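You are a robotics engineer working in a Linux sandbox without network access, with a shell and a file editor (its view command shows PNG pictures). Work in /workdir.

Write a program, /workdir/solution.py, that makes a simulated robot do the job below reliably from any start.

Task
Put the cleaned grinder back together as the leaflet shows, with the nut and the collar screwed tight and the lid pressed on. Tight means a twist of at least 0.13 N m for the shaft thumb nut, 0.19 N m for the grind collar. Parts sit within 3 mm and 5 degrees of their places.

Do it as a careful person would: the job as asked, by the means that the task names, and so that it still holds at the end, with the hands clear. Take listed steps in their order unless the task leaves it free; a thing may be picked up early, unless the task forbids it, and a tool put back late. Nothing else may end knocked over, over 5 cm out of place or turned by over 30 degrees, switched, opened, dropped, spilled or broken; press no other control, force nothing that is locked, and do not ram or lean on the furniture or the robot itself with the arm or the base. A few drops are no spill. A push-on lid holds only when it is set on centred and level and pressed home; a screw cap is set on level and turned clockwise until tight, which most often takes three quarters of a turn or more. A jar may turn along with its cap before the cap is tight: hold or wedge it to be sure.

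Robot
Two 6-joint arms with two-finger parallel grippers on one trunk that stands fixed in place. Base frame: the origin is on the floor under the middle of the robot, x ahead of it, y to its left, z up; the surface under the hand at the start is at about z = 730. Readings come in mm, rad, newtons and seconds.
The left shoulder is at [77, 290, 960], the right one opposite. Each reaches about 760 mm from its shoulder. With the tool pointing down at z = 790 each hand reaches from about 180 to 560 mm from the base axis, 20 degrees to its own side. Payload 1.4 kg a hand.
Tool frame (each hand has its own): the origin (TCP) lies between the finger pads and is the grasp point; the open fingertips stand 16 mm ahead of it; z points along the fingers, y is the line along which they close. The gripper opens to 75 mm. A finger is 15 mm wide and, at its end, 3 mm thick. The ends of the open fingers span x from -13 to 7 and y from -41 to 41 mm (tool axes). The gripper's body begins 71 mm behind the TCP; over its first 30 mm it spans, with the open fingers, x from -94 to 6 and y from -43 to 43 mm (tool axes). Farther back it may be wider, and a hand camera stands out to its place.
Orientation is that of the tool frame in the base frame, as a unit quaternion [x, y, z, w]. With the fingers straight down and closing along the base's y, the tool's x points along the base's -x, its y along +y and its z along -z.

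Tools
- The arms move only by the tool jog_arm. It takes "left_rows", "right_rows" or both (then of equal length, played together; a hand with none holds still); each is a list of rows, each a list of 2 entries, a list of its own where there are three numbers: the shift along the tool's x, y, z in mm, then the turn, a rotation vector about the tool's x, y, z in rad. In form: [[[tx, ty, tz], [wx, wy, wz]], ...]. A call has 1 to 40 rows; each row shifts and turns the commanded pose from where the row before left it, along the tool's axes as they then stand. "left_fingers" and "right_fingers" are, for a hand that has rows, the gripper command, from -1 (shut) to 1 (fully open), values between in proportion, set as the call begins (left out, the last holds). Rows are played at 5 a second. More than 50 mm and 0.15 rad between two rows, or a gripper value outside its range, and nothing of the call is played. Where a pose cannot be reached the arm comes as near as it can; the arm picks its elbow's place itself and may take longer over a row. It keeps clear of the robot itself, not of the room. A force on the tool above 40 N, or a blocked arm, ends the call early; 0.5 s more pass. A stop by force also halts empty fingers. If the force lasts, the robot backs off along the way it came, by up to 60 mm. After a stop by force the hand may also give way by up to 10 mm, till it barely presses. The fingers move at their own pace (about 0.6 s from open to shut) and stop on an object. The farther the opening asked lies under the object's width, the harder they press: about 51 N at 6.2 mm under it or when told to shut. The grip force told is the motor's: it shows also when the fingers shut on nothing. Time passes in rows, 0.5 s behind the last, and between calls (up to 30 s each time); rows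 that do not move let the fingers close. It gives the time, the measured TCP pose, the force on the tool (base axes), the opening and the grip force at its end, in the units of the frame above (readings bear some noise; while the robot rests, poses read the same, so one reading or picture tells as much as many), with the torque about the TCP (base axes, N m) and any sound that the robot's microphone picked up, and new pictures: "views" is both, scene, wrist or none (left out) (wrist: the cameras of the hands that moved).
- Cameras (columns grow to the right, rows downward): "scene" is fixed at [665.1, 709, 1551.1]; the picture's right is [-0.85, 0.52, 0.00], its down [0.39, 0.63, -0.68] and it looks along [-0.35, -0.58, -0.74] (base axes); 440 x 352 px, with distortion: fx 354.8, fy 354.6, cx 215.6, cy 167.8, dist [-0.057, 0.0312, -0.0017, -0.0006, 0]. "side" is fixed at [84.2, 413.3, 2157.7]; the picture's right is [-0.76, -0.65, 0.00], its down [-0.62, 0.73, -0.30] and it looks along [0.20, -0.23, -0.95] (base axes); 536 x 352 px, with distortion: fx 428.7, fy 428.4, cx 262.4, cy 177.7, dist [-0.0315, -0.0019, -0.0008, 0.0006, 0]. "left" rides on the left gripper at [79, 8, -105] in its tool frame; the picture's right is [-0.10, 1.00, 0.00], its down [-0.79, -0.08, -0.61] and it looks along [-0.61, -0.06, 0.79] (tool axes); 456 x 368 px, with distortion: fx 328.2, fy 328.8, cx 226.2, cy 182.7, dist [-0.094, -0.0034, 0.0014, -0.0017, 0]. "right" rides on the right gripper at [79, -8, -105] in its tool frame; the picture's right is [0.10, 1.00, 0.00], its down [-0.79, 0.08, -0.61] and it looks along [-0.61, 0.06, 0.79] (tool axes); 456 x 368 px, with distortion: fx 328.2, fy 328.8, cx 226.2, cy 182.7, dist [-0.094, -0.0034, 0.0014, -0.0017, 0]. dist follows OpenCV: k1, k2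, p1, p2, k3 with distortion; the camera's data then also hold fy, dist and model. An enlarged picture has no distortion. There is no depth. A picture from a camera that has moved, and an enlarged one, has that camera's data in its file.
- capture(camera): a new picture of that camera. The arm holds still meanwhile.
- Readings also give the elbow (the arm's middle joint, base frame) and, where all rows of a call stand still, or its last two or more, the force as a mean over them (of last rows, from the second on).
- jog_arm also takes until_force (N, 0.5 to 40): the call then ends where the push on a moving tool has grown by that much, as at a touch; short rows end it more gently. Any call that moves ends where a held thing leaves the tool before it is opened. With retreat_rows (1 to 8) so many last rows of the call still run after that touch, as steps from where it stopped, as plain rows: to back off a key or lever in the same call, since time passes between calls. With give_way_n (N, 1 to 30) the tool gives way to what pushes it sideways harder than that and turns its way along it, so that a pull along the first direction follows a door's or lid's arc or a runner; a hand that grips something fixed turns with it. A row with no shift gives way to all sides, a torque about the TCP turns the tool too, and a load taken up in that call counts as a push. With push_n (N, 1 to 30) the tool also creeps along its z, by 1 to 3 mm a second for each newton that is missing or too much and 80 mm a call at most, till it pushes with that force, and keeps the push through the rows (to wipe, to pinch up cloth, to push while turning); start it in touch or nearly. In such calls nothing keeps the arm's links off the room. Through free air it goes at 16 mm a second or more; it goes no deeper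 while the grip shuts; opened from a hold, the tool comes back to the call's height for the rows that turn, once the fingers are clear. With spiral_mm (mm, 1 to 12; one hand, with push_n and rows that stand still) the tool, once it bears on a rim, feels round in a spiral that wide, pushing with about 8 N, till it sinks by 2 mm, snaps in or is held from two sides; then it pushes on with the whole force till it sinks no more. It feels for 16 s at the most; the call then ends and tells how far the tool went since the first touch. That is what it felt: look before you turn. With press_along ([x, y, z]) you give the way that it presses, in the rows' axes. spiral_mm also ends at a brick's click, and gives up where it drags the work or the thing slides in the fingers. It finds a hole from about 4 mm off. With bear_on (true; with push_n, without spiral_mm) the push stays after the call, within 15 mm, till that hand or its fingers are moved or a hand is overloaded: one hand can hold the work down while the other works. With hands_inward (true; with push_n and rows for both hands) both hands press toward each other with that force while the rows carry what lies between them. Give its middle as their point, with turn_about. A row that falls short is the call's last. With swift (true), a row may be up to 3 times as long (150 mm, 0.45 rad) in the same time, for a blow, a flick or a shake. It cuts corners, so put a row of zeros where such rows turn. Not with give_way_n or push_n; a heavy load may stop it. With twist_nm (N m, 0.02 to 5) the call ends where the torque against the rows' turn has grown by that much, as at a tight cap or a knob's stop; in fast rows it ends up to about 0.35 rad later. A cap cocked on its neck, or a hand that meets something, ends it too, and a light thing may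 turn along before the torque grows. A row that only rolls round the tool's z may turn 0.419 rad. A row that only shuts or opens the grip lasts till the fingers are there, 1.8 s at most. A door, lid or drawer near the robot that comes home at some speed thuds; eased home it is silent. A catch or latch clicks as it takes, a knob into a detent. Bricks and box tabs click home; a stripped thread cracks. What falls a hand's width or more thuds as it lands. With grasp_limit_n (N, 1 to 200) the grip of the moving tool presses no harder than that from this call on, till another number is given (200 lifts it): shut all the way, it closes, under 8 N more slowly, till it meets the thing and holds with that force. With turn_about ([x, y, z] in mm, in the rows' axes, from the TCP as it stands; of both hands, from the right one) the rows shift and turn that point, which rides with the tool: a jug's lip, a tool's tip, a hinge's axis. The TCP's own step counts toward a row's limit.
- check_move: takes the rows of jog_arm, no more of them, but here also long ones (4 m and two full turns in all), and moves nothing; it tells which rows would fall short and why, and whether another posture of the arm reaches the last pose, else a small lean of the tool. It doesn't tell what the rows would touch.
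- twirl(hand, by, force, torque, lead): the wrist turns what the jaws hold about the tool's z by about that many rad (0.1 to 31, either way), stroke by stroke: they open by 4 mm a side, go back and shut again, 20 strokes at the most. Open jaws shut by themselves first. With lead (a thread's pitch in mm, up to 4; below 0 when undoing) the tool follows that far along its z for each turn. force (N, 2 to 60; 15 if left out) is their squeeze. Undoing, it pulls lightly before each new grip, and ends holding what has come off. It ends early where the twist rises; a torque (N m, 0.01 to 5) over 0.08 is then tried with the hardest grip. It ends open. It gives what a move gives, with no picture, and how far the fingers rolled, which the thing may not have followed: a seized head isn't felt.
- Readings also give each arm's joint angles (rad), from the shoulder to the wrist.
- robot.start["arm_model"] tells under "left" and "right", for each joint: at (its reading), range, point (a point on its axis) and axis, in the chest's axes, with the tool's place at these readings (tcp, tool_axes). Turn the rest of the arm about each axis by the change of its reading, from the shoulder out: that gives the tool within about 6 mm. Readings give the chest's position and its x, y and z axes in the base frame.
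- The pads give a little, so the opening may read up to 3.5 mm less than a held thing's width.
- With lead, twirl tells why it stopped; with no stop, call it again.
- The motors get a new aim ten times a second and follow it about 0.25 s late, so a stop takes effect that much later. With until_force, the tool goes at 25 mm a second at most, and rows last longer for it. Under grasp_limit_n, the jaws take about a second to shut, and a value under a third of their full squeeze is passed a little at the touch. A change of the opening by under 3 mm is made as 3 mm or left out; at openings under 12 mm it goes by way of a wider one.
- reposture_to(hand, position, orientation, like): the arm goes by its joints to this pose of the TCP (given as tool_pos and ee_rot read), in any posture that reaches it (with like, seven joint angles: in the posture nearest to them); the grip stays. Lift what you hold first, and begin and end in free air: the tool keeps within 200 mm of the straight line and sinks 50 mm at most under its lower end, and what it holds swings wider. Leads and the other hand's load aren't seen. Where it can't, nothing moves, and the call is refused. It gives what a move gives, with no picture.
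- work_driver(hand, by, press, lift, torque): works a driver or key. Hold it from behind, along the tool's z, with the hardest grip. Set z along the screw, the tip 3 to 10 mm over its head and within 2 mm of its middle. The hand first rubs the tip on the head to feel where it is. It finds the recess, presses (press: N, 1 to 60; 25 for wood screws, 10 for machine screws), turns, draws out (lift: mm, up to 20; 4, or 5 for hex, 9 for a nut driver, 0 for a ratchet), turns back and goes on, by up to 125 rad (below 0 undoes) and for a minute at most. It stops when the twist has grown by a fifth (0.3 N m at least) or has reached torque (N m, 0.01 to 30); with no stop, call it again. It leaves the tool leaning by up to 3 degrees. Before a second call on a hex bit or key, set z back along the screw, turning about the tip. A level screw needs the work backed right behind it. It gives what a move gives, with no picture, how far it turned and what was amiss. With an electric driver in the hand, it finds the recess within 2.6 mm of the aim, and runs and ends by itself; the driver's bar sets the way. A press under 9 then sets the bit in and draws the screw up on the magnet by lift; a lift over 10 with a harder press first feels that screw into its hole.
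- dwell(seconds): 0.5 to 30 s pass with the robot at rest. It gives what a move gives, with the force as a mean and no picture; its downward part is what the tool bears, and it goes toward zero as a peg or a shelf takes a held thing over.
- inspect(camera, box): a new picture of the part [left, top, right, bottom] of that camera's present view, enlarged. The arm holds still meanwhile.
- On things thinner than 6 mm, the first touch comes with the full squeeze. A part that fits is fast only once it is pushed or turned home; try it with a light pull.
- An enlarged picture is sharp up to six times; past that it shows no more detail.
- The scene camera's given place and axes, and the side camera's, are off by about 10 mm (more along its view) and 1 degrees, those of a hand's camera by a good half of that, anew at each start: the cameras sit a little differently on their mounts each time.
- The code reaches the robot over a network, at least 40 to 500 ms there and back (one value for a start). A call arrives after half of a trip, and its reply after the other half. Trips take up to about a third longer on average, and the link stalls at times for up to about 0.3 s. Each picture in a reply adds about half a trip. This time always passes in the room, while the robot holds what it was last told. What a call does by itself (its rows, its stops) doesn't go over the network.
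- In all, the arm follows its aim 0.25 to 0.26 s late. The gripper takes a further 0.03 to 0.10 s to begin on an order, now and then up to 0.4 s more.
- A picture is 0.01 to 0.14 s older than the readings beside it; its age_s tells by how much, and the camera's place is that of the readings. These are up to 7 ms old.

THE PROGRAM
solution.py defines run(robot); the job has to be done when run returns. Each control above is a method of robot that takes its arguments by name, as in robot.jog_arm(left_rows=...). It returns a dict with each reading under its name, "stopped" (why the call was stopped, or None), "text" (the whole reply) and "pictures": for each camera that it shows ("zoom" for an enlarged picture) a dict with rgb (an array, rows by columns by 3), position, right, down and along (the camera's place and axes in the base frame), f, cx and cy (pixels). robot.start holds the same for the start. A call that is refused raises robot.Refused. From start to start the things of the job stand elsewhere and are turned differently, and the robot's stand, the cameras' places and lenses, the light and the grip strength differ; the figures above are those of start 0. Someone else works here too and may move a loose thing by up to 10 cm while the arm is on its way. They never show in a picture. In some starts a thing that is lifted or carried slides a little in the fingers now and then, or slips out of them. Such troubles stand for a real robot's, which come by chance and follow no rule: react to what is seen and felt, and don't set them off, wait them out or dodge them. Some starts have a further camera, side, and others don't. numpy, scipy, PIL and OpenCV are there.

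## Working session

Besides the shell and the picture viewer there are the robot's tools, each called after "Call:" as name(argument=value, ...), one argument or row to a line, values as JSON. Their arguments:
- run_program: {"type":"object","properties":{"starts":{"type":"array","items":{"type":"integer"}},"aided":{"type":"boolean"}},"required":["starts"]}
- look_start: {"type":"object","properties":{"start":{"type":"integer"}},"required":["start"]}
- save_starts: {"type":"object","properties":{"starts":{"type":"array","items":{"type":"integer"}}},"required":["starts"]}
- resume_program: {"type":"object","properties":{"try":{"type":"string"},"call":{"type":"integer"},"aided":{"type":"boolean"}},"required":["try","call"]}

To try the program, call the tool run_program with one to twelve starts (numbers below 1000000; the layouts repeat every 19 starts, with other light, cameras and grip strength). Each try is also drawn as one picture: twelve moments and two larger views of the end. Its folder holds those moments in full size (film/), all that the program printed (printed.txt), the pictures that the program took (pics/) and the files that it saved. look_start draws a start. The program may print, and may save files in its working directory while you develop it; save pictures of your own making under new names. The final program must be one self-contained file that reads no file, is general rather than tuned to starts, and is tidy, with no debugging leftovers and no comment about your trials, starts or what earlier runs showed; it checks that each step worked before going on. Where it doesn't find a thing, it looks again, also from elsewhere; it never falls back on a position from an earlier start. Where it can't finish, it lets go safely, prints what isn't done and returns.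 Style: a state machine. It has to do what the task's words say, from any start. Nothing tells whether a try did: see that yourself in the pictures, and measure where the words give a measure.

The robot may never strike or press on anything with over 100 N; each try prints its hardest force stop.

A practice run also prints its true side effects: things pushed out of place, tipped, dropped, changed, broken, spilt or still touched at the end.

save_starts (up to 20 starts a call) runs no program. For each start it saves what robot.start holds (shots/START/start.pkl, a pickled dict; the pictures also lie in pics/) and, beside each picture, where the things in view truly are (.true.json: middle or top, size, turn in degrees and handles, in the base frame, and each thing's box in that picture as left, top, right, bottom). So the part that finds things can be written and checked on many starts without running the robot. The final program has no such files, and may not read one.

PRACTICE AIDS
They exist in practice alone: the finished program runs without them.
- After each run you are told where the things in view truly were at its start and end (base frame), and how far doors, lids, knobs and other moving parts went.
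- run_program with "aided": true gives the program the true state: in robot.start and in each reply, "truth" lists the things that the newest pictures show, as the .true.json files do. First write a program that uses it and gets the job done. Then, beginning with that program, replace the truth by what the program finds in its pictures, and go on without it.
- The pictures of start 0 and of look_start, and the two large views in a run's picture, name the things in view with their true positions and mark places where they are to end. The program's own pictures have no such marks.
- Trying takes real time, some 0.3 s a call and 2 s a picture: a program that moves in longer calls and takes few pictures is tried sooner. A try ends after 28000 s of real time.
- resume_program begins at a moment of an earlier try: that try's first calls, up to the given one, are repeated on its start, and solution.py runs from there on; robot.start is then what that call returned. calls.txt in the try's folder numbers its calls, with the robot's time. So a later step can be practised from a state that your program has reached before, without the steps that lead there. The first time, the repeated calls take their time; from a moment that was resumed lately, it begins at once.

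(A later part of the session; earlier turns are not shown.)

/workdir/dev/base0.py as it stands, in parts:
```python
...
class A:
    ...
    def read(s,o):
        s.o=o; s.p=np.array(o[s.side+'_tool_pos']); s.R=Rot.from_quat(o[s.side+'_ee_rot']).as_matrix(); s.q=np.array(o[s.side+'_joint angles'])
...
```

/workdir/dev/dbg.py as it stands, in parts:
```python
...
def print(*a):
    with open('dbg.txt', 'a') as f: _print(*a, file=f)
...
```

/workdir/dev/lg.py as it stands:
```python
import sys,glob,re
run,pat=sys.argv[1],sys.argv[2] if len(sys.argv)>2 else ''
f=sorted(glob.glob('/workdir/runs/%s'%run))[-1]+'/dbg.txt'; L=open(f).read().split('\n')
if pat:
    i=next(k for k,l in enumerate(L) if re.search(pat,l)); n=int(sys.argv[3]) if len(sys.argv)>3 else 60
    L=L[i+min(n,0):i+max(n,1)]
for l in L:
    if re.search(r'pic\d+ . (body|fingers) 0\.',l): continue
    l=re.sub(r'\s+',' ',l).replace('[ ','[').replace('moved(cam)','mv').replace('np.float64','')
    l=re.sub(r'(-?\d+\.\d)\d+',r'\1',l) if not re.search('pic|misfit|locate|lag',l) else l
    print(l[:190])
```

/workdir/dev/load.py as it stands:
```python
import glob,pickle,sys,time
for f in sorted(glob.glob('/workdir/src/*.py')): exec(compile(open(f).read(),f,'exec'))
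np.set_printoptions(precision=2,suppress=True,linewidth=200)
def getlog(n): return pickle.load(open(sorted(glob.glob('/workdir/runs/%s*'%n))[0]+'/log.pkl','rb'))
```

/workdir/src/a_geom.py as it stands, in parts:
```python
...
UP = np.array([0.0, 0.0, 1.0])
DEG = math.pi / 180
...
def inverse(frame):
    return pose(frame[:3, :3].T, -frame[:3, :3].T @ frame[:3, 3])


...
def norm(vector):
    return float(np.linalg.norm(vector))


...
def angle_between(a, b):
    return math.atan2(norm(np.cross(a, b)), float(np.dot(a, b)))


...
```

View /workdir/tmp/a.png

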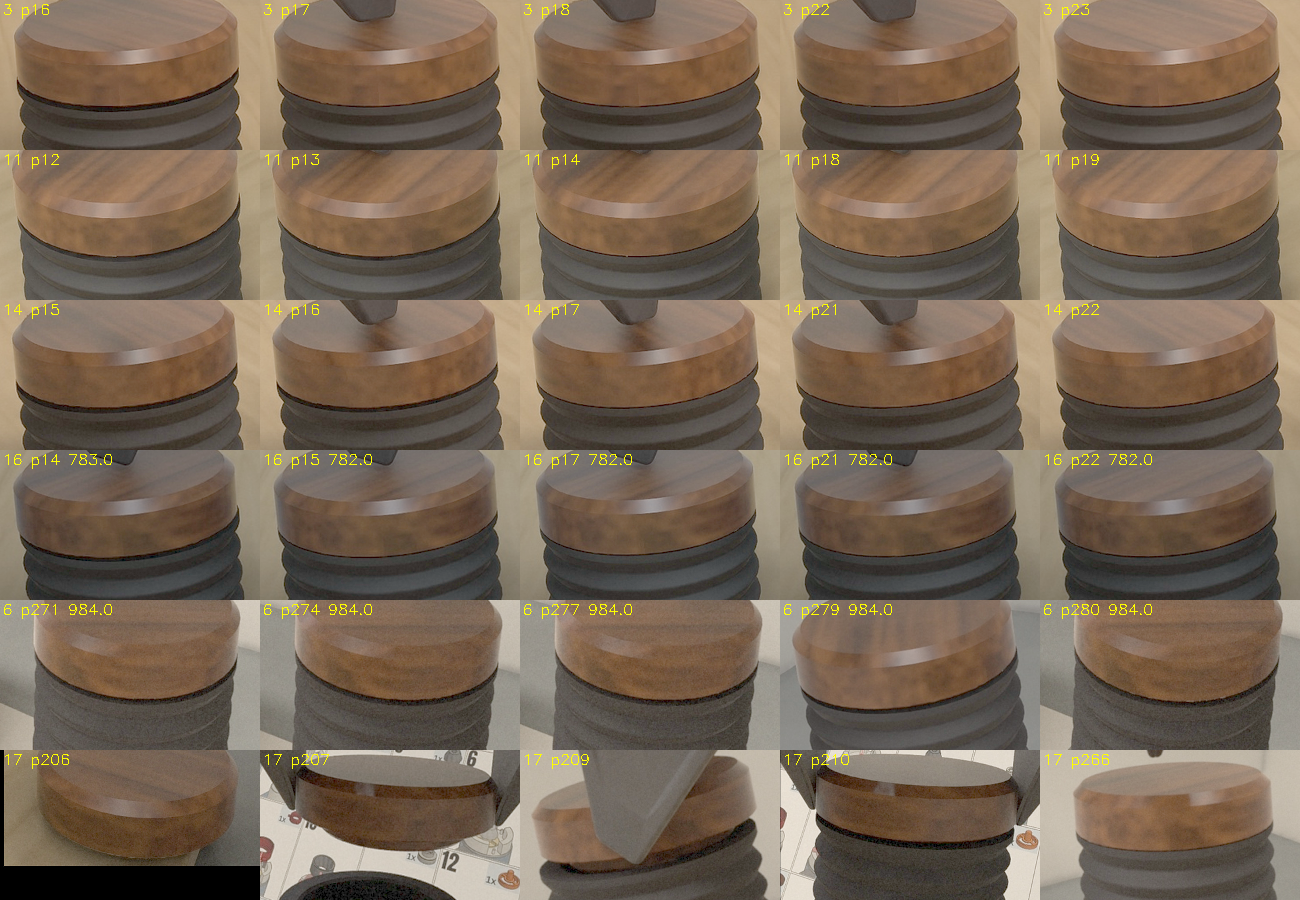

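```bash
cd /workdir && export OMP_NUM_THREADS=1 OPENBLAS_NUM_THREADS=1 && cat > tmp/lido.py <<'E'
exec(open('/workdir/dev/load.py').read())
for s in ['043_start%d'%s for s in (3,11,14,16)]+['042_start%d'%s for s in (9,17,3,6,11,13,14,16)]:
    L=[e for e in pickle.load(open('/workdir/runs/%s/log.pkl'%s,'rb')) if e['kind']=='lid']
    out=[]
    for e in L:
        T=dict(e['things']); r=inverse(T['bellows'])@T['lid']
        if r[2,3]<36 and norm(r[:2,3])<5: out.append('(%.1f %.1f %.1f t%.1f)'%(r[0,3],r[1,3],r[2,3]-33,angle_between(r[:3,2],UP)/DEG))
    rb=inverse(T['body'])@T['bellows']; rh=inverse(T['body'])@T['hopper']
    print(s,' '.join(out[:9]),'| bel',rb[:3,3] if '042' in s else '','hop',rh[:3,3] if '042' in s else '')
E
python3 tmp/lido.py
```

```text
043_start3 (-0.2 0.4 1.2 t0.2) (-0.4 0.3 1.6 t0.3) (0.1 0.2 1.6 t0.4) (-0.1 0.4 1.7 t0.6) (-0.1 0.4 1.7 t0.8) (-0.2 0.4 1.7 t0.8) (-0.2 0.4 1.7 t0.4) (0.1 0.4 0.4 t0.5) (0.2 0.3 0.4 t0.5) | bel  hop 
043_start11 (0.8 0.4 1.5 t0.0) (0.5 0.3 1.7 t0.3) (0.3 0.3 1.7 t0.6) (0.1 -0.1 1.2 t0.7) (0.2 0.0 1.3 t0.7) (0.3 0.2 1.6 t0.7) (0.3 0.2 1.2 t0.6) (0.2 -0.0 0.2 t0.6) (0.1 -0.2 0.2 t0.6) | bel  hop 
043_start14 (0.3 0.2 0.9 t0.1) (0.1 0.1 1.5 t0.3) (0.1 0.3 1.6 t0.6) (-0.0 0.2 1.5 t0.7) (-0.1 0.2 1.5 t0.8) (-0.2 0.2 1.5 t0.8) (-0.0 0.1 0.9 t0.4) (0.2 0.1 0.7 t0.2) (0.2 0.0 0.2 t0.2) | bel  hop 
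043_start16 (-0.4 -0.3 1.2 t0.1) (0.1 -0.3 1.4 t0.4) (0.0 -0.1 1.5 t0.6) (0.3 -0.1 1.7 t0.6) (0.3 -0.0 1.7 t0.7) (0.1 -0.0 1.7 t0.6) (0.4 0.1 0.5 t0.4) (0.8 0.2 0.2 t0.5) (0.4 0.3 -0.7 t0.5) | bel  hop 
042_start9 (-0.5 0.2 1.6 t0.6) (-0.4 0.2 1.5 t0.3) (-0.3 -0.4 1.3 t0.5) (-0.5 0.2 1.4 t0.6) (-0.5 0.3 1.4 t0.7) (-0.3 0.3 0.3 t0.7) (-0.2 0.1 0.3 t0.7) | bel [ -0.11  -0.26 209.21] hop [ -0.13   0.37 179.4 ]
042_start17 (-0.0 -0.4 0.5 t0.7) (-1.0 0.0 1.4 t0.5) (-0.3 -0.4 1.7 t0.2) (-0.8 0.0 1.5 t0.3) (-0.3 0.1 1.4 t0.4) (-0.2 0.3 1.2 t0.4) (-0.2 0.3 1.1 t0.4) (-0.2 0.3 0.9 t0.4) (-0.2 0.4 0.9 t0.4) | bel [  1.    -0.96 208.06] hop [  0.08  -0.13 178.54]
042_start3 (0.9 0.1 1.4 t0.1) (0.4 0.1 1.7 t0.2) (0.5 -0.5 1.2 t0.7) (0.3 -0.1 1.6 t0.8) (0.3 -0.0 1.6 t0.6) (0.3 0.2 1.5 t0.3) | bel [  0.72  -0.75 209.92] hop [ -0.21  -0.7  179.82]
042_start6 (-0.5 -0.0 1.6 t0.7) (-0.8 -0.0 1.7 t0.4) (-0.2 -0.3 1.5 t0.6) (-0.4 0.0 1.8 t0.6) (-0.4 0.1 1.8 t0.6) (-0.2 0.2 1.7 t0.6) (-0.2 0.1 1.7 t0.6) (-0.2 0.1 1.7 t0.7) (-0.1 0.1 1.6 t0.7) | bel [  0.07  -0.31 208.99] hop [ -0.52  -0.09 178.58]
042_start11 (0.2 0.6 1.5 t1.0) (0.5 0.7 1.4 t0.8) (0.6 0.6 1.4 t0.6) (0.5 0.5 1.4 t0.7) (0.4 0.7 1.4 t0.6) (0.3 0.8 1.1 t0.6) | bel [  0.11   0.47 209.91] hop [  0.19  -0.33 179.85]
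042_start13 (0.3 1.0 1.6 t0.3) (0.2 0.9 1.7 t0.2) (-0.2 0.7 1.8 t1.1) (-0.1 0.5 1.7 t0.8) (-0.1 0.5 1.7 t0.8) (-0.2 0.5 1.1 t0.9) | bel [ -0.86  -0.87 209.85] hop [ -0.43  -0.66 180.15]
042_start14 (0.2 0.1 1.4 t1.4) (0.3 0.1 1.6 t1.2) (0.1 0.3 1.2 t0.6) (0.2 0.1 1.3 t0.6) (0.1 0.1 1.3 t0.5) (0.1 0.1 1.4 t0.4) (0.1 0.0 1.4 t0.5) | bel [  0.15   0.33 209.56] hop [  0.35   0.09 179.61]
042_start16 (-0.3 -0.1 1.7 t0.7) (-0.4 -0.0 1.7 t0.5) (0.8 -0.0 1.3 t0.7) (0.2 0.4 1.6 t0.7) (0.0 0.5 1.6 t0.6) (-0.2 0.7 1.1 t0.7) | bel [ -0.43  -0.68 209.82] hop [ -0.8    0.15 179.71]
```

```bash
cd /workdir && python3 dev/lg.py 042_start6 '== seat bellows' 110 | grep -vE 'glide|grip ' | cut -c1-130 | head -90; cat dev/sheet.py
```

```text
== seat bellows [c1236 t1858 r2822]
 pic182 r body FAIL mv [0. 0. 0.] err [-1.4 1.6 0.2] tilt 3.8/4
 pic182 r collar 0.74/173 mv [1.8 0.4 -0.5] err [-1.3 2.4 0.3] tilt 4.0/4
 pic182 r hopper 0.70/354 mv [-0.3 0.3 -1.1] err [-1.1 1.5 0.6] tilt 4.7/4
 pic182 r bellows 0.64/425 mv [-0.3 -0.9 2.6] err [3. 4.2 -0.8] tilt 5.1/5
 pic183 r body FAIL mv [0. 0. 0.] err [-1.5 1.7 0.2] tilt 3.8/4
 pic183 r collar 0.69/90 mv [-0.8 -0.3 -0.5] err [-1.4 2.3 0.3] tilt 3.9/4
 pic183 r hopper 0.75/369 mv [0.2 -0.3 -0. ] err [-1. 1.5 0.5] tilt 4.5/4
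 pic183 r bellows 0.52/426 mv [-0. -0.2 -0.3] err [3.5 3.2 -1.5] tilt 3.9/4
 pic184 l body FAIL mv [0. 0. 0.] err [-1.6 1.7 0.2] tilt 3.8/4
 pic184 l collar FAIL mv [0. 0. 0.] err [-1.4 2.3 0.3] tilt 3.9/4
 pic184 l hopper 0.68/436 mv [-0.4 -0.7 -0.6] err [-1.1 1.5 0.4] tilt 4.4/4
 pic184 l bellows FAIL mv [0. 0. 0.] err [2.5 3.2 -1.5] tilt 3.9/4
 pic185 r body FAIL mv [0. 0. 0.] err [-1.6 1.7 0.2] tilt 3.8/4
 pic185 r collar 0.62/139 mv [-1. 0.4 0. ] err [-1.4 2.3 0.3] tilt 3.9/4
 pic185 r hopper 0.60/204 mv [0. 0.4 -0. ] err [-0.8 1.5 0.5] tilt 4.2/4
 pic185 r bellows 0.53/398 mv [-0. -0.1 0.1] err [2.8 3.7 -1.6] tilt 4.2/4
 pic186 l body FAIL mv [0. 0. 0.] err [-1.6 1.6 0.2] tilt 3.8/4
 pic186 l collar FAIL mv [0. 0. 0.] err [-1.4 2.3 0.3] tilt 3.9/4
 pic186 l hopper 0.55/241 mv [0.2 0.4 0.3] err [-0.8 1.5 0.5] tilt 4.3/4
 pic186 l bellows FAIL mv [0. 0. 0.] err [2.8 2.7 -1.6] tilt 4.2/4
 pic187 r body FAIL mv [0. 0. 0.] err [-1.6 1.6 0.2] tilt 3.8/4
 pic187 r collar 0.63/235 mv [0.6 0. 0. ] err [-1.4 2.3 0.3] tilt 3.9/4
 pic187 r hopper 0.64/279 mv [0.1 -0.2 0.1] err [-0.8 1.6 0.4] tilt 4.3/4
 pic187 r bellows 0.52/425 mv [-0. -0.1 0.1] err [2.5 3. -1.5] tilt 4.3/4
 pic188 l body FAIL mv [0. 0. 0.] err [-1.6 1.6 0.2] tilt 3.8/4
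 pic188 l collar FAIL mv [0. 0. 0.] err [-1.4 2.3 0.3] tilt 3.9/4
 pic188 l hopper 0.57/298 mv [-0.1 0.1 -0.1] err [-0.8 1.6 0.4] tilt 4.2/4
 pic188 l bellows FAIL mv [0. 0. 0.] err [2.5 3. -1.5] tilt 4.3/4
 offset [-0.1 0.8 9.0] tilt 0.5
 advance miss [-0.8 -1.4 -1.4]
 offset [1.2 1.1 4.0] tilt 0.2
 wiggle miss [0.2 0.2 -0.3]
 offset [-0.1 0.1 3.1] tilt 0.4
 advance miss [-0. -0.1 -4.2]
 offset [0.0 0.3 3.0] tilt 0.4
 wiggle miss [1.1 -0.6 -1.1]
 offset [-1.0 1.0 3.1] tilt 0.2
 wiggle miss [-0.2 -0.7 -1. ]
 offset [0.4 0.5 3.2] tilt 0.1
 pic189 r body FAIL mv [0. 0. 0.] err [-1.6 1.6 0.2] tilt 3.8/4
 pic189 r collar 0.63/153 mv [-1. -0.6 -0.3] err [-1.4 2.2 0.3] tilt 3.9/4
 pic189 r hopper 0.67/191 mv [0.1 -0.4 0.4] err [-0.7 1.6 0.2] tilt 4.2/4
 pic189 r bellows 0.56/400 mv [-0.5 -0.2 -0.5] err [2.8 2.8 -1.5] tilt 5.3/6
 pic190 l body FAIL mv [0. 0. 0.] err [-1.6 1.5 0.2] tilt 3.8/4
 pic190 l collar FAIL mv [0. 0. 0.] err [-1.4 2.2 0.3] tilt 3.9/4
 pic190 l hopper 0.53/258 mv [0.5 0.2 -0. ] err [-0.6 1.6 0.2] tilt 4.2/4
 pic190 l bellows FAIL mv [0. 0. 0.] err [2.8 2.8 -1.5] tilt 5.3/6
 offset [-0.8 1.2 3.9] tilt 1.6
 pic191 r body FAIL mv [0. 0. 0.] err [-1.6 1.5 0.2] tilt 3.8/4
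 pic191 r collar 0.62/129 mv [0.4 0.5 0.2] err [-1.4 2.2 0.3] tilt 3.9/4
 pic191 r hopper 0.64/233 mv [0.2 0.4 -0.2] err [-0.6 1.7 0.3] tilt 4.2/4
 pic191 r bellows 0.58/422 mv [-0.1 0.1 -0.5] err [2.7 2.9 -2.1] tilt 4.5/5
 pic192 l body FAIL mv [0. 0. 0.] err [-1.6 1.6 0.2] tilt 3.8/4
 pic192 l collar FAIL mv [0. 0. 0.] err [-1.5 2.2 0.3] tilt 3.9/4
 pic192 l hopper 0.58/279 mv [0. 0. -0.1] err [-0.6 1.7 0.3] tilt 4.1/4
 pic192 l bellows FAIL mv [0. 0. 0.] err [2.7 1.9 -2. ] tilt 4.5/5
 pic193 r body FAIL mv [0. 0. 0.] err [-1.6 1.6 0.2] tilt 3.8/4
 pic193 r collar 0.63/273 mv [0.3 -0.1 -0.1] err [-1.5 2.3 0.3] tilt 3.8/4
 pic193 r hopper 0.63/274 mv [0.1 -0. 0.1] err [-0.6 1.7 0.3] tilt 4.1/4
 pic193 r bellows 0.58/425 mv [0.1 0. 0. ] err [2.4 2.5 -1.6] tilt 4.5/5
 pic194 l body FAIL mv [0. 0. 0.] err [-1.6 1.6 0.2] tilt 3.8/4
 pic194 l collar FAIL mv [0. 0. 0.] err [-1.5 2.3 0.3] tilt 3.8/4
 pic194 l hopper 0.58/292 mv [0.1 0. -0.1] err [-0.6 1.7 0.3] tilt 4.1/4
 pic194 l bellows FAIL mv [0. 0. 0.] err [2.4 2.5 -1.6] tilt 4.5/5
 offset [-0.5 1.1 10.5] tilt 0.6
 advance miss [-0.1 -0.9 -2.1]
 offset [0.2 0.9 4.6] tilt 0.1
 wiggle miss [0.8 1.7 0.1]
 offset [-1.4 -1.1 3.3] tilt 0.2
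 advance miss [0.2 1.6 -4.5 ]
 offset [-1. -1.3 3.3] tilt 0.1
 wiggle miss [-0.2 0.7 -0.8]
 offset [-0.3 -0.9 3.3] tilt 0.4
 wiggle miss [-0.7 0.6 -1.0]
 offset [0.2 -1. 3.4] tilt 0.2
 pic195 r body FAIL mv [0. 0. 0.] err [-1.6 1.6 0.2] tilt 3.8/4
 pic195 r collar 0.61/297 mv [-0.8 -0.4 -0. ] err [-1.5 2.2 0.3] tilt 3.9/4
 pic195 r hopper 0.67/182 mv [0.1 -0. 0.2] err [-1.5 1.7 0.2] tilt 4.1/4
 pic195 r bellows 0.55/387 mv [0.1 -0.4 0.2] err [3.5 2.1 -1.9] tilt 5.0/5
 pic196 l body FAIL mv [0. 0. 0.] err [-1.6 1.5 0.2] tilt 3.8/4
 pic196 l collar FAIL mv [0. 0. 0.] err [-1.5 2.2 0.3] tilt 3.9/4
 pic196 l hopper FAIL mv [0. 0. 0.] err [-1.5 1.7 0.2] tilt 4.1/4
 pic196 l bellows FAIL mv [0. 0. 0.] err [3.5 2.1 -1.9] tilt 5.0/5
 pic197 l collar 0.64/434 mv [0.7 -2.4 1.3] err [0.3 0.3 -1.7] tilt 4.1/4
 pic197 l hopper 0.68/260 mv [0.5 1. -1.3] err [-0. 1.2 -0.5] tilt 4.5/4
 pic198 l body FAIL mv [0. 0. 0.] err [-0.9 0.8 -0.1] tilt 4.1/4
 pic198 l collar FAIL mv [0. 0. 0.] err [-0.1 1.6 -0.5] tilt 4.3/4
 pic198 l hopper 0.54/261 mv [0.2 0.5 -1. ] err [-0.3 2.1 0.1] tilt 4.5/4
 pic198 l bellows FAIL mv [0. 0. 0.] err [3.4 2.4 -1.8] tilt 5.0/5
import sys,glob,cv2,numpy as np
# usage: sheet.py RUN[_start] "1,2,5-8" cols scale
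d=sorted(glob.glob('/workdir/runs/%s*'%sys.argv[1]))[0]; ns=[]
for p in sys.argv[2].split(','):
    a=p.split('-'); ns+=list(range(int(a[0]),int(a[-1])+1))
cols=int(sys.argv[3]) if len(sys.argv)>3 else 3; sc=float(sys.argv[4]) if len(sys.argv)>4 else 0.7
W,H=int(684*sc),int(560*sc)
ims=[cv2.resize(cv2.imread('%s/dbg/%03d.jpg'%(d,n)),(W,H),interpolation=cv2.INTER_AREA) for n in ns if glob.glob('%s/dbg/%03d.jpg'%(d,n))]
ims+=[ims[0]*0]*(-len(ims)%cols)
cv2.imwrite('/workdir/tmp/a.png',np.vstack([np.hstack(ims[i:i+cols]) for i in range(0,len(ims),cols)]))
```

```bash
cd /workdir; ls; cat dev/build.sh; wc -l src/*.py; cat dev/x.py
```

```text
__pycache__
bak
dbg.txt
dev
pics
runs
shots
solution.py
src
start0
tmp
truth_all.txt
#!/bin/bash
# usage: build.sh [dev files...]  -> solution.py
cd /workdir; cat src/*.py > solution.py
for f in "$@"; do cat dev/$f.py >> solution.py; done
python3 -m py_compile solution.py && wc -l solution.py
   175 src/a_geom.py
   203 src/b_shape.py
   202 src/c_models.py
   245 src/d_vision.py
   130 src/e_belief.py
   292 src/f_arm.py
    91 src/g_room.py
   218 src/h_bench.py
   337 src/i_plan.py
   257 src/i_skills.py
   166 src/j_fasten.py
   392 src/k_find.py
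   190 src/l_job.py
  2898 total

LIMIT = 900
SHAPES['ghost'] = Shape(); SHAPES['ghost'].line((0, 0, 215), (1, 0, 215)); SHAPES['ghost'].low, SHAPES['ghost'].high = np.array([-30., -30, 0]), np.array([30., 30, 200])
def lid_test(b):
    bell, lid = (next(p for p in b.parts if p.kind == k) for k in ('bellows', 'lid'))
    ghost = Thing(b.belief, 'ghost', np.eye(4), [1] * 6); ghost.put(bell.frame @ shift(z=-209.2), (3, 3, .3, .003, .003, .01), None, (0, 0, 209.2))
    bell.put(bell.frame, (.1, .1, .1, .001, .001, .01), ghost); b.body = ghost; b.part = lid
    for _ in range(8):
        st = b.decide()
        if st == b.check: break
        try: st()
        except Setback as e: b.meet(e, st)()
    b.confirm(lid, 2); seat = shift(z=242.2); way = ghost.frame[:3, 2]
    def tell(tag, arm, cam):
        lid.loosen((.5, .5, 3, .02, .02, .01)); b.compare(cam, lid)
        say('%s F %s handz %.1f lid %s tilt %.1f true %s %s' % (tag, arm.force, apply(arm.frame, TIP)[2], b.offset(lid, seat)[0], b.offset(lid, seat)[1] / DEG, [t[0][2] for t in truth_of('lid')], [t[0][2] for t in truth_of('bellows')]))
        return b.offset(lid, seat)[0][2]
    def approach(dx, dy):
        top, choices = apply(lid.local, (0, 0, 18)) + (dx, dy, 0), []
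        for arm, pitch in itertools.product(b.arms, np.arange(5, 65, 5) * DEG):
            local = hand_down(top, heading(-apply(inverse(ghost.frame), arm.chain.base)), pitch) @ shift(*-TIP)
            room = b.room(arm, [lid], alone=True)
            if all(room.at(shift(*(h * way)) @ ghost.frame @ local, 0, slack=0.1) > 3 for h in (-5, 32)): choices.append((pitch, arm.side == 'left', arm, local))
        _, _, arm, local = min(choices)
        b.travel(arm, shift(*(32 * way)) @ ghost.frame @ local, 0)
        w = b.other(arm)
        if not DBG.get('posted'):
            fr = b.viewpoint(w, lid.middle, (250, 300, 350), lambda eye: float(np.clip(1.6 - 2 * unit(eye - lid.middle)[2], 0.3, 1)), (45, 35, 25), 45)
            DBG['posted'] = fr is not None and b.go(w, fr, 75)
        arm.line_up(lambda: ghost.frame @ local, way, 10, 1.5, lambda: b.compare(arm, lid))
        cam = w if DBG['posted'] else arm
        tell('hover', arm, cam)
        arm.advance(shift(*(-3 * way)) @ ghost.frame @ local)
        return arm, cam
    def steps(arm, cam, forces, look=True):
        touch = arm.chain.solve(arm.aim)
        for f in forces:
            path = np.linspace(arm.chain.solve(arm.aim), touch + arm.lean(TIP, -f * way), 6)[[1, 2, 3, 4, 5, 5, 5]]
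            arm.jog([arm.chain.forward(q) for q in path])
            if look: tell('ask %d' % f, arm, cam)
            if arm.adrift or arm.force[2] > 35: break
        F = arm.force
        if not arm.adrift: arm.follow(np.linspace(arm.chain.solve(arm.aim), touch, 10)[1:])
        b.leave(arm, way, 30)
        return tell('after %s' % F, arm, cam)
    if steps(*approach(0, 0), (8, 14, 20, 26, 32, 37, 41, 44)) < 0.7: return
    arm, cam = approach(0, 0)
    r = arm.jog([arm.aim] * 25, push_n=30); tell('push_n', arm, cam); print(r['text']); b.leave(arm, way, 40)
    if tell('after push_n', arm, cam) < 0.7: return
    for d in ((16, 0), (-16, 0), (0, 16), (0, -16)):
        if steps(*approach(*d), (14, 28, 36), False) < 0.7: return
def work(robot):
    b = Job(robot); b.survey(); b.gather(); lid_test(b)
```

```bash
cd /workdir; cat src/l_job.py src/j_fasten.py
```

```text
# ---------------------------------------------------------------- the state machine

class Job(Finder):
    """The state machine.  Each state is a method that does one step and returns the next state."""

    PATIENCE = 18
    LID_FORCE = 30.0

    def __init__(self, robot):
        super().__init__(robot)
        self.done, self.direct, self.misplaced, self.troubles = [], False, False, 0

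    def run(self):
        state = self.decide
        while state:
            try:
                state = state()
            except Exception as setback:
                state = self.meet(setback, state)

    def meet(self, setback, state):
        """A step did not work out: note what follows from that."""
        print(f"Setback: {setback}.")
        self.troubles += 3 if state == self.search else 1
        if isinstance(setback, Lost):
            self.lose(setback.thing)
        if state == self.seat and self.body not in self.missing:
            self.direct = False
        if state == self.fetch:
            self.misplaced = False
        for arm in self.arms:
            if arm.errand is not None:
                arm.spoilt.append(arm.errand)
            arm.errand = None
        return self.recover if self.troubles <= self.PATIENCE else self.give_up

    def decide(self):
        """Choose the next state from how things stand."""
        if self.troubles > self.PATIENCE:
            return self.give_up
        if not self.parts:
            return self.look_over
        if self.missing:
            return self.search
        if not self.part:
            return self.choose
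        if self.part.holder in self.arms:
            return self.seat if self.direct else self.lay_aside
        return self.check if self.part.holder is self.body and not self.misplaced else self.fetch

    def look_over(self):
        self.survey()
        return self.decide

    def search(self):
        self.gather()
        return self.decide

    def choose(self):
        """Go on to the leaflet's next part."""
        left = [part for part in self.parts if part not in self.done]
        if not left:
            return self.finish
        self.part, self.troubles = min(left, key=lambda part: list(RECIPES).index(part.kind)), 0
        for arm in self.arms:
            arm.spoilt = []
        return self.decide

    def fetch(self):
        """Take the part: to its seat if a grasp leads there well, else to a better place on the board."""
        part = self.part
        onward = self.families(part, self.to_seat(part))
        grasp, self.direct = self.plan_grasp(part, part.frame, self.arms, onward), True
        if not grasp or grasp.cost > 6:
            aside = self.families(part, self.to_board(part, (0,) if part.kind == "chute" else (0, 11, -11)))
            detour = self.plan_grasp(part, part.frame, self.arms, aside)
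            if detour and (not grasp or detour.cost + 1.5 < grasp.cost):
                grasp, onward, self.direct = detour, aside, False
        if not grasp and part.holder:
            raise Setback(f"no way to take the {part.kind}")
        if not grasp:
            return self.draw_out
        self.take(part, grasp, onward)
        self.misplaced = False
        return self.decide

    def draw_out(self):
        self.troubles, self.direct = self.troubles + 1, False
        self.tug(self.part)
        return self.decide

    def lay_aside(self):
        self.troubles += 1
        self.set_down(self.part)
        return self.decide

    def seat(self):
        part, arm, recipe = self.part, self.part.holder, RECIPES[self.part.kind]
        seat = self.insert(arm, part)
        height = self.offset(part, seat)[0][2] if recipe.rest else 0
        self.let_go(arm, self.body, self.body.frame[:3, 2], max(35, recipe.guide + 15))
        self.expect(part, seat @ shift(z=height))
        return self.decide

    def expect(self, part, local):
        """A part should now lie on the grinder in about this pose."""
        recipe = RECIPES[part.kind]
        spread = (1, 1, 1.3 if part.kind == "spring" else 3, 0.04, 0.04, 1 if recipe.turns == 24 else 0.05)
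        part.put(self.body.frame @ local @ twist(recipe.droop), spread, self.body)

    def check(self):
        """See whether the part sits in its place; a doubt gets a second opinion from other sides."""
        part = self.part
        found = self.confirm(part, 2)
        if found and self.misfit(part) > 1:
            part.loosen((1.5, 1.5, 3, 0.06, 0.06, 0.1), level_axes(part.shape, np.eye(4)))
            found = self.confirm(part, 2, True)
        if found is False:
            raise Lost(part)
        if self.misfit(part) > 1:
            self.misplaced = True
            raise Setback(f"the {part.kind} is not in its place")
        return self.tighten if part.kind in THREADS else self.press_lid if part.kind == "lid" else self.tick

    def tighten(self):
        self.screw(self.part)
        return self.verify

    def press_lid(self):
        self.press(self.part, self.LID_FORCE)
        return self.verify

    def verify(self):
        """A part that was screwed or pressed on has to be all the way down."""
        part = self.part
        part.loosen((0.5, 0.5, 1.5, 0.02, 0.02, 0.1), level_axes(part.shape, np.eye(4)))
        if self.confirm(part, 2) is False or self.misfit(part) > 1 or self.offset(part, self.nearest_seat(part))[0][2] > 2.5:
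            raise Setback(f"the {part.kind} is not all the way down")
        return self.tick

    def tick(self):
        print(f"The {self.part.kind} is in its place.")
        self.done.append(self.part)
        self.part = None
        return self.decide

    def recover(self):
        """See what the hands still hold, and bring them out into free air."""
        for arm in self.arms:
            arm.jog([arm.aim] * 3)
            if arm.load and arm.gap < 0.5 * arm.width:
                self.note_fall(arm)
            if self.room(arm, alone=True).clearance(arm.q, arm.gap, arm.load_balls()) < 8:
                if not arm.load:
                    arm.grip(max(arm.gap + 6, 13))
                on_body = self.part and norm((self.body.frame[:3, 3] - arm.frame[:3, 3])[:2]) < 100
                self.leave(arm, self.body.frame[:3, 2] if on_body else way_out(arm.frame), 45)
        return self.decide

    def note_fall(self, arm):
        """A part has left the fingers: over its seat it may have fallen in."""
        part, arm.load = arm.load, None
        part.hand_over(None, [1] * 6)
        seat = self.nearest_seat(part)
        if norm(self.offset(part, seat)[0][:2]) < 8:
            self.expect(part, seat @ shift(z=RECIPES[part.kind].rest))
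        else:
            self.lose(part)

    def give_up(self):
        """Lay down what is held, get clear, and tell what is left."""
        for arm in self.arms:
                if arm.load:
                    self.set_down(arm.load)
        left = [part.kind for part in self.parts if part not in self.done] or ["everything"]
        print("Not done: " + ", ".join(sorted(left, key=[*RECIPES, "everything"].index)) + ".")
        return self.finish

    def finish(self):
        for arm in self.arms * 2:
                self.park(arm)
        return None


def run(robot):
    Job(robot).run()


# ---------------------------------------------------------------- screwing and pressing

@dataclass
class Thread:
    """A thread's lead and the grip that turns it.

    Near its end it is turned in pieces; it is tight once the wrist has lagged by so much more than usual so often.
    """

    lead: float
    force: float
    piece: float
    lag: float
    times: int


THREADS = {"nut": Thread(1.25, 200, 0.45, 1.15 * DEG, 4), "collar": Thread(1.5, 35, 0.24, 2.2 * DEG, 2)}
TIP = np.array([5.0, 0.0, 16.0])


def longest_run(flags):
    """First and last index of the longest stretch of true flags; None if there is none."""
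    runs = [list(group) for flag, group in itertools.groupby(range(len(flags)), flags.__getitem__) if flag]
    return max(((run[0], run[-1]) for run in runs), key=lambda ends: ends[1] - ends[0], default=None)


class Fastener(Fitter):
    """Turning and pressing along the shaft, with a hand that may have to lean to get there."""

    def on_shaft(self, part, local, angle, height):
        """The pose of a hand that holds a part so, at an angle and a height over its seat."""
        return self.body.frame @ shift(*RECIPES[part.kind].seat) @ shift(z=height) @ spin(z=angle) @ local

    def stroke_ends(self, arm, part, local, heights):
        """The angles from and to which a hand can turn a part clockwise; None if it cannot."""
        room, opening = self.room(arm, [part], alone=True), RECIPES[part.kind].width + 10
        radial = heading(-apply(inverse(self.body.frame), arm.chain.base)) - heading(local[:3, 1]) + TURN / 4
        angles = radial + np.linspace(1.2, -1.2, 21)
        run = longest_run([all(room.at(self.on_shaft(part, local, angle, height), opening, cap=2, slack=0.07) > 1
                               for height in heights) for angle in angles])
        return run and (angles[run[0]], angles[run[1]])

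    def turn(self, arm, part, local, angles, heights, **options):
        """Swing the hand about the shaft from one angle and height to another."""
        shares = np.linspace(0, 1, 2 + int(abs(angles[1] - angles[0]) / 0.135))
        path = [arm.joints_for(shift(*arm.bias) @ self.on_shaft(part, local, np.interp(share, (0, 1), angles),
                                                                np.interp(share, (0, 1), heights)))
                for share in np.r_[shares[1:-1], 1 - 0.3 * shares[1], 1]]
        if min(map(arm.chain.slack, path)) < 0:
            raise Setback(f"the {arm.side} arm cannot turn the {part.kind}")
        if min(map(self.room(arm).from_robot, path)) < 30:
            self.park(self.other(arm))
        arm.jog([arm.chain.forward(q) for q in path], **options)

    def lag(self, arm):
        """How far the hand trails a clockwise turn about the shaft."""
        return float(rotvec(arm.told @ inverse(arm.aim)) @ self.body.frame[:3, 2])

    def plan_strokes(self, part):
        """The arm, its hold and the ends of its strokes for screwing a part on."""
        recipe, choices = RECIPES[part.kind], []
        for arm in self.arms:
            for pitch in range(5, 55, 5):
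                local = recipe.grips[0][1] @ spin(y=math.pi - pitch * DEG) @ shift(*-PAD)
                ends = self.stroke_ends(arm, part, local, (0, recipe.rest, recipe.rest + 15 + Arm.RUN_UP))
                if ends and ends[0] - ends[1] > 0.5:
                    choices.append((ends[0] - ends[1] - pitch / 25, len(choices), arm, local, ends))
                    if ends[0] - ends[1] > 2:
                        break
        if not choices:
            raise Setback(f"no hand can turn the {part.kind}")
        return max(choices)[2:]

    def stroke(self, arm, part, local, ends, height, hard):
        """Grip a part, turn it clockwise and let go.  Returns the angle reached and the wrist's last lag.

        With a lag given as `hard` it goes in pieces, and ends at the first that is as hard.
        """
        recipe, thread = RECIPES[part.kind], THREADS[part.kind]
        sink = 4 if height > recipe.rest - 0.6 else 0
        arm.grip(0, thread.force)
        if abs(arm.gap - recipe.width + 1) > 4:
            raise Setback(f"the fingers missed the {part.kind}")
        marks = np.linspace(*ends, 1 + math.ceil((ends[0] - ends[1]) / thread.piece) if hard else 2)
        heights = np.maximum(height - thread.lead * (ends[0] - marks) / TURN, 0) - sink
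        for k in range(1, len(marks)):
            self.turn(arm, part, local, marks[k - 1:k + 1], heights[k - 1:k + 1], **({} if hard else {"twist_nm": 0.4}))
            lag = None if arm.adrift else self.lag(arm)
            if lag is None or hard and lag > hard:
                break
        arm.follow([arm.q])
        arm.grip(recipe.width + 10)
        return wrap(heading((inverse(self.body.frame) @ arm.frame @ inverse(local))[:3, 0]) - marks[k]) + marks[k], lag

    def screw(self, part):
        """Screw a part on, stroke by stroke, till the wrist is wound up against it time and again."""
        recipe, thread = RECIPES[part.kind], THREADS[part.kind]
        arm, local, ends = self.plan_strokes(part)
        seat, way, gaps = shift(*recipe.seat), self.body.frame[:3, 2], (recipe.width + 14, recipe.width + 5)

        def height():
            return max(self.offset(part, seat)[0][2], 0)

        def start():
            return self.on_shaft(part, local, ends[0], height())

        self.travel(arm, shift(*(30 * way)) @ start(), recipe.width)
        arm.settle(shift(*(15 * way)) @ start(), gaps[::-1], 2.5)
        self.compare(arm, part)
        arm.settle(start(), gaps, 1.5)
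        easy, turned, looked, tight, stopped = [0.7 * DEG], 0.0, 0.0, 0, False
        for _ in range(round((recipe.rest / thread.lead + 4) * TURN / (ends[0] - ends[1])) + 2 * thread.times):
            near = stopped or tight or height() < 0.9 + thread.lead * (ends[0] - ends[1]) / TURN
            hard = min(np.median(easy), 1.2 * DEG) + thread.lag if near else None
            reached, lag = self.stroke(arm, part, local, ends, height(), hard)
            stopped = lag is None
            if not stopped and not near:
                easy.append(lag)
            tight += not stopped and bool(near) and lag > hard
            if tight == thread.times:
                return self.leave(arm, way, 35)
            turned += ends[0] - reached
            lower = max(height() - thread.lead * (ends[0] - reached) / TURN, 0)
            part.put(self.body.frame @ seat @ shift(z=lower), (0.2, 0.2, 0.6, 0.01, 0.01, 1), self.body)
            arm.regain()
            self.turn(arm, part, local, (reached, ends[0]), (lower, lower))
            if near or turned - looked > 0.9 * TURN:
                looked = turned
                self.body.loosen((0.5, 0.5, 0.05, 0.001, 0.001, 0.01))
                if self.compare(arm, part) is False:
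                    raise Setback(f"the {part.kind} does not follow its thread")
            if norm(start()[:3, 3] - arm.frame[:3, 3]) > 3:
                arm.settle(start(), gaps, 2.2)
        raise Setback(f"the {part.kind} does not get tight")

    def press(self, part, force):
        """Press on the middle of a part's top with the shut fingertips, harder and harder till the force is felt."""
        way, choices = self.body.frame[:3, 2], []
        top = apply(part.local, (0, 0, part.shape.high[2]))
        for arm, pitch in itertools.product(self.arms, np.arange(5, 65, 5) * DEG):
            local = hand_down(top, heading(-apply(inverse(self.body.frame), arm.chain.base)), pitch) @ shift(*-TIP)
            room = self.room(arm, [part], alone=True)
            if all(room.at(shift(*(h * way)) @ self.body.frame @ local, 0, slack=0.1) > 3 for h in (-5, 10 + arm.RUN_UP)):
                choices.append((pitch, len(choices), arm, local))
        if not choices:
            raise Setback(f"no hand can press the {part.kind}")
        _, _, arm, local = min(choices)
        self.travel(arm, shift(*((10 + arm.RUN_UP) * way)) @ self.body.frame @ local, 0)
        arm.line_up(lambda: self.body.frame @ local, way, 10, 1.5, lambda: self.compare(arm, part))
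        arm.advance(shift(*(-3 * way)) @ self.body.frame @ local)
        touch, push = arm.chain.solve(arm.aim), np.zeros(3)
        for _ in range(8):
            missing = (force + 2) * way - arm.force
            push = push + missing * min(1, 14 / norm(missing))
            path = np.linspace(arm.chain.solve(arm.aim), touch + arm.lean(TIP, -push), 6)[[1, 2, 3, 4, 5, 5, 5]]
            arm.jog([arm.chain.forward(q) for q in path])
            pressed = arm.force @ way
            if arm.adrift or pressed > force or norm(push) > 2.2 * force:
                break
        if not arm.adrift:
            arm.follow(np.linspace(arm.chain.solve(arm.aim), touch, 10)[1:])
        self.leave(arm, way, 30)
        if pressed < force - 3:
            raise Setback(f"the {part.kind} was not pressed hard enough")
```

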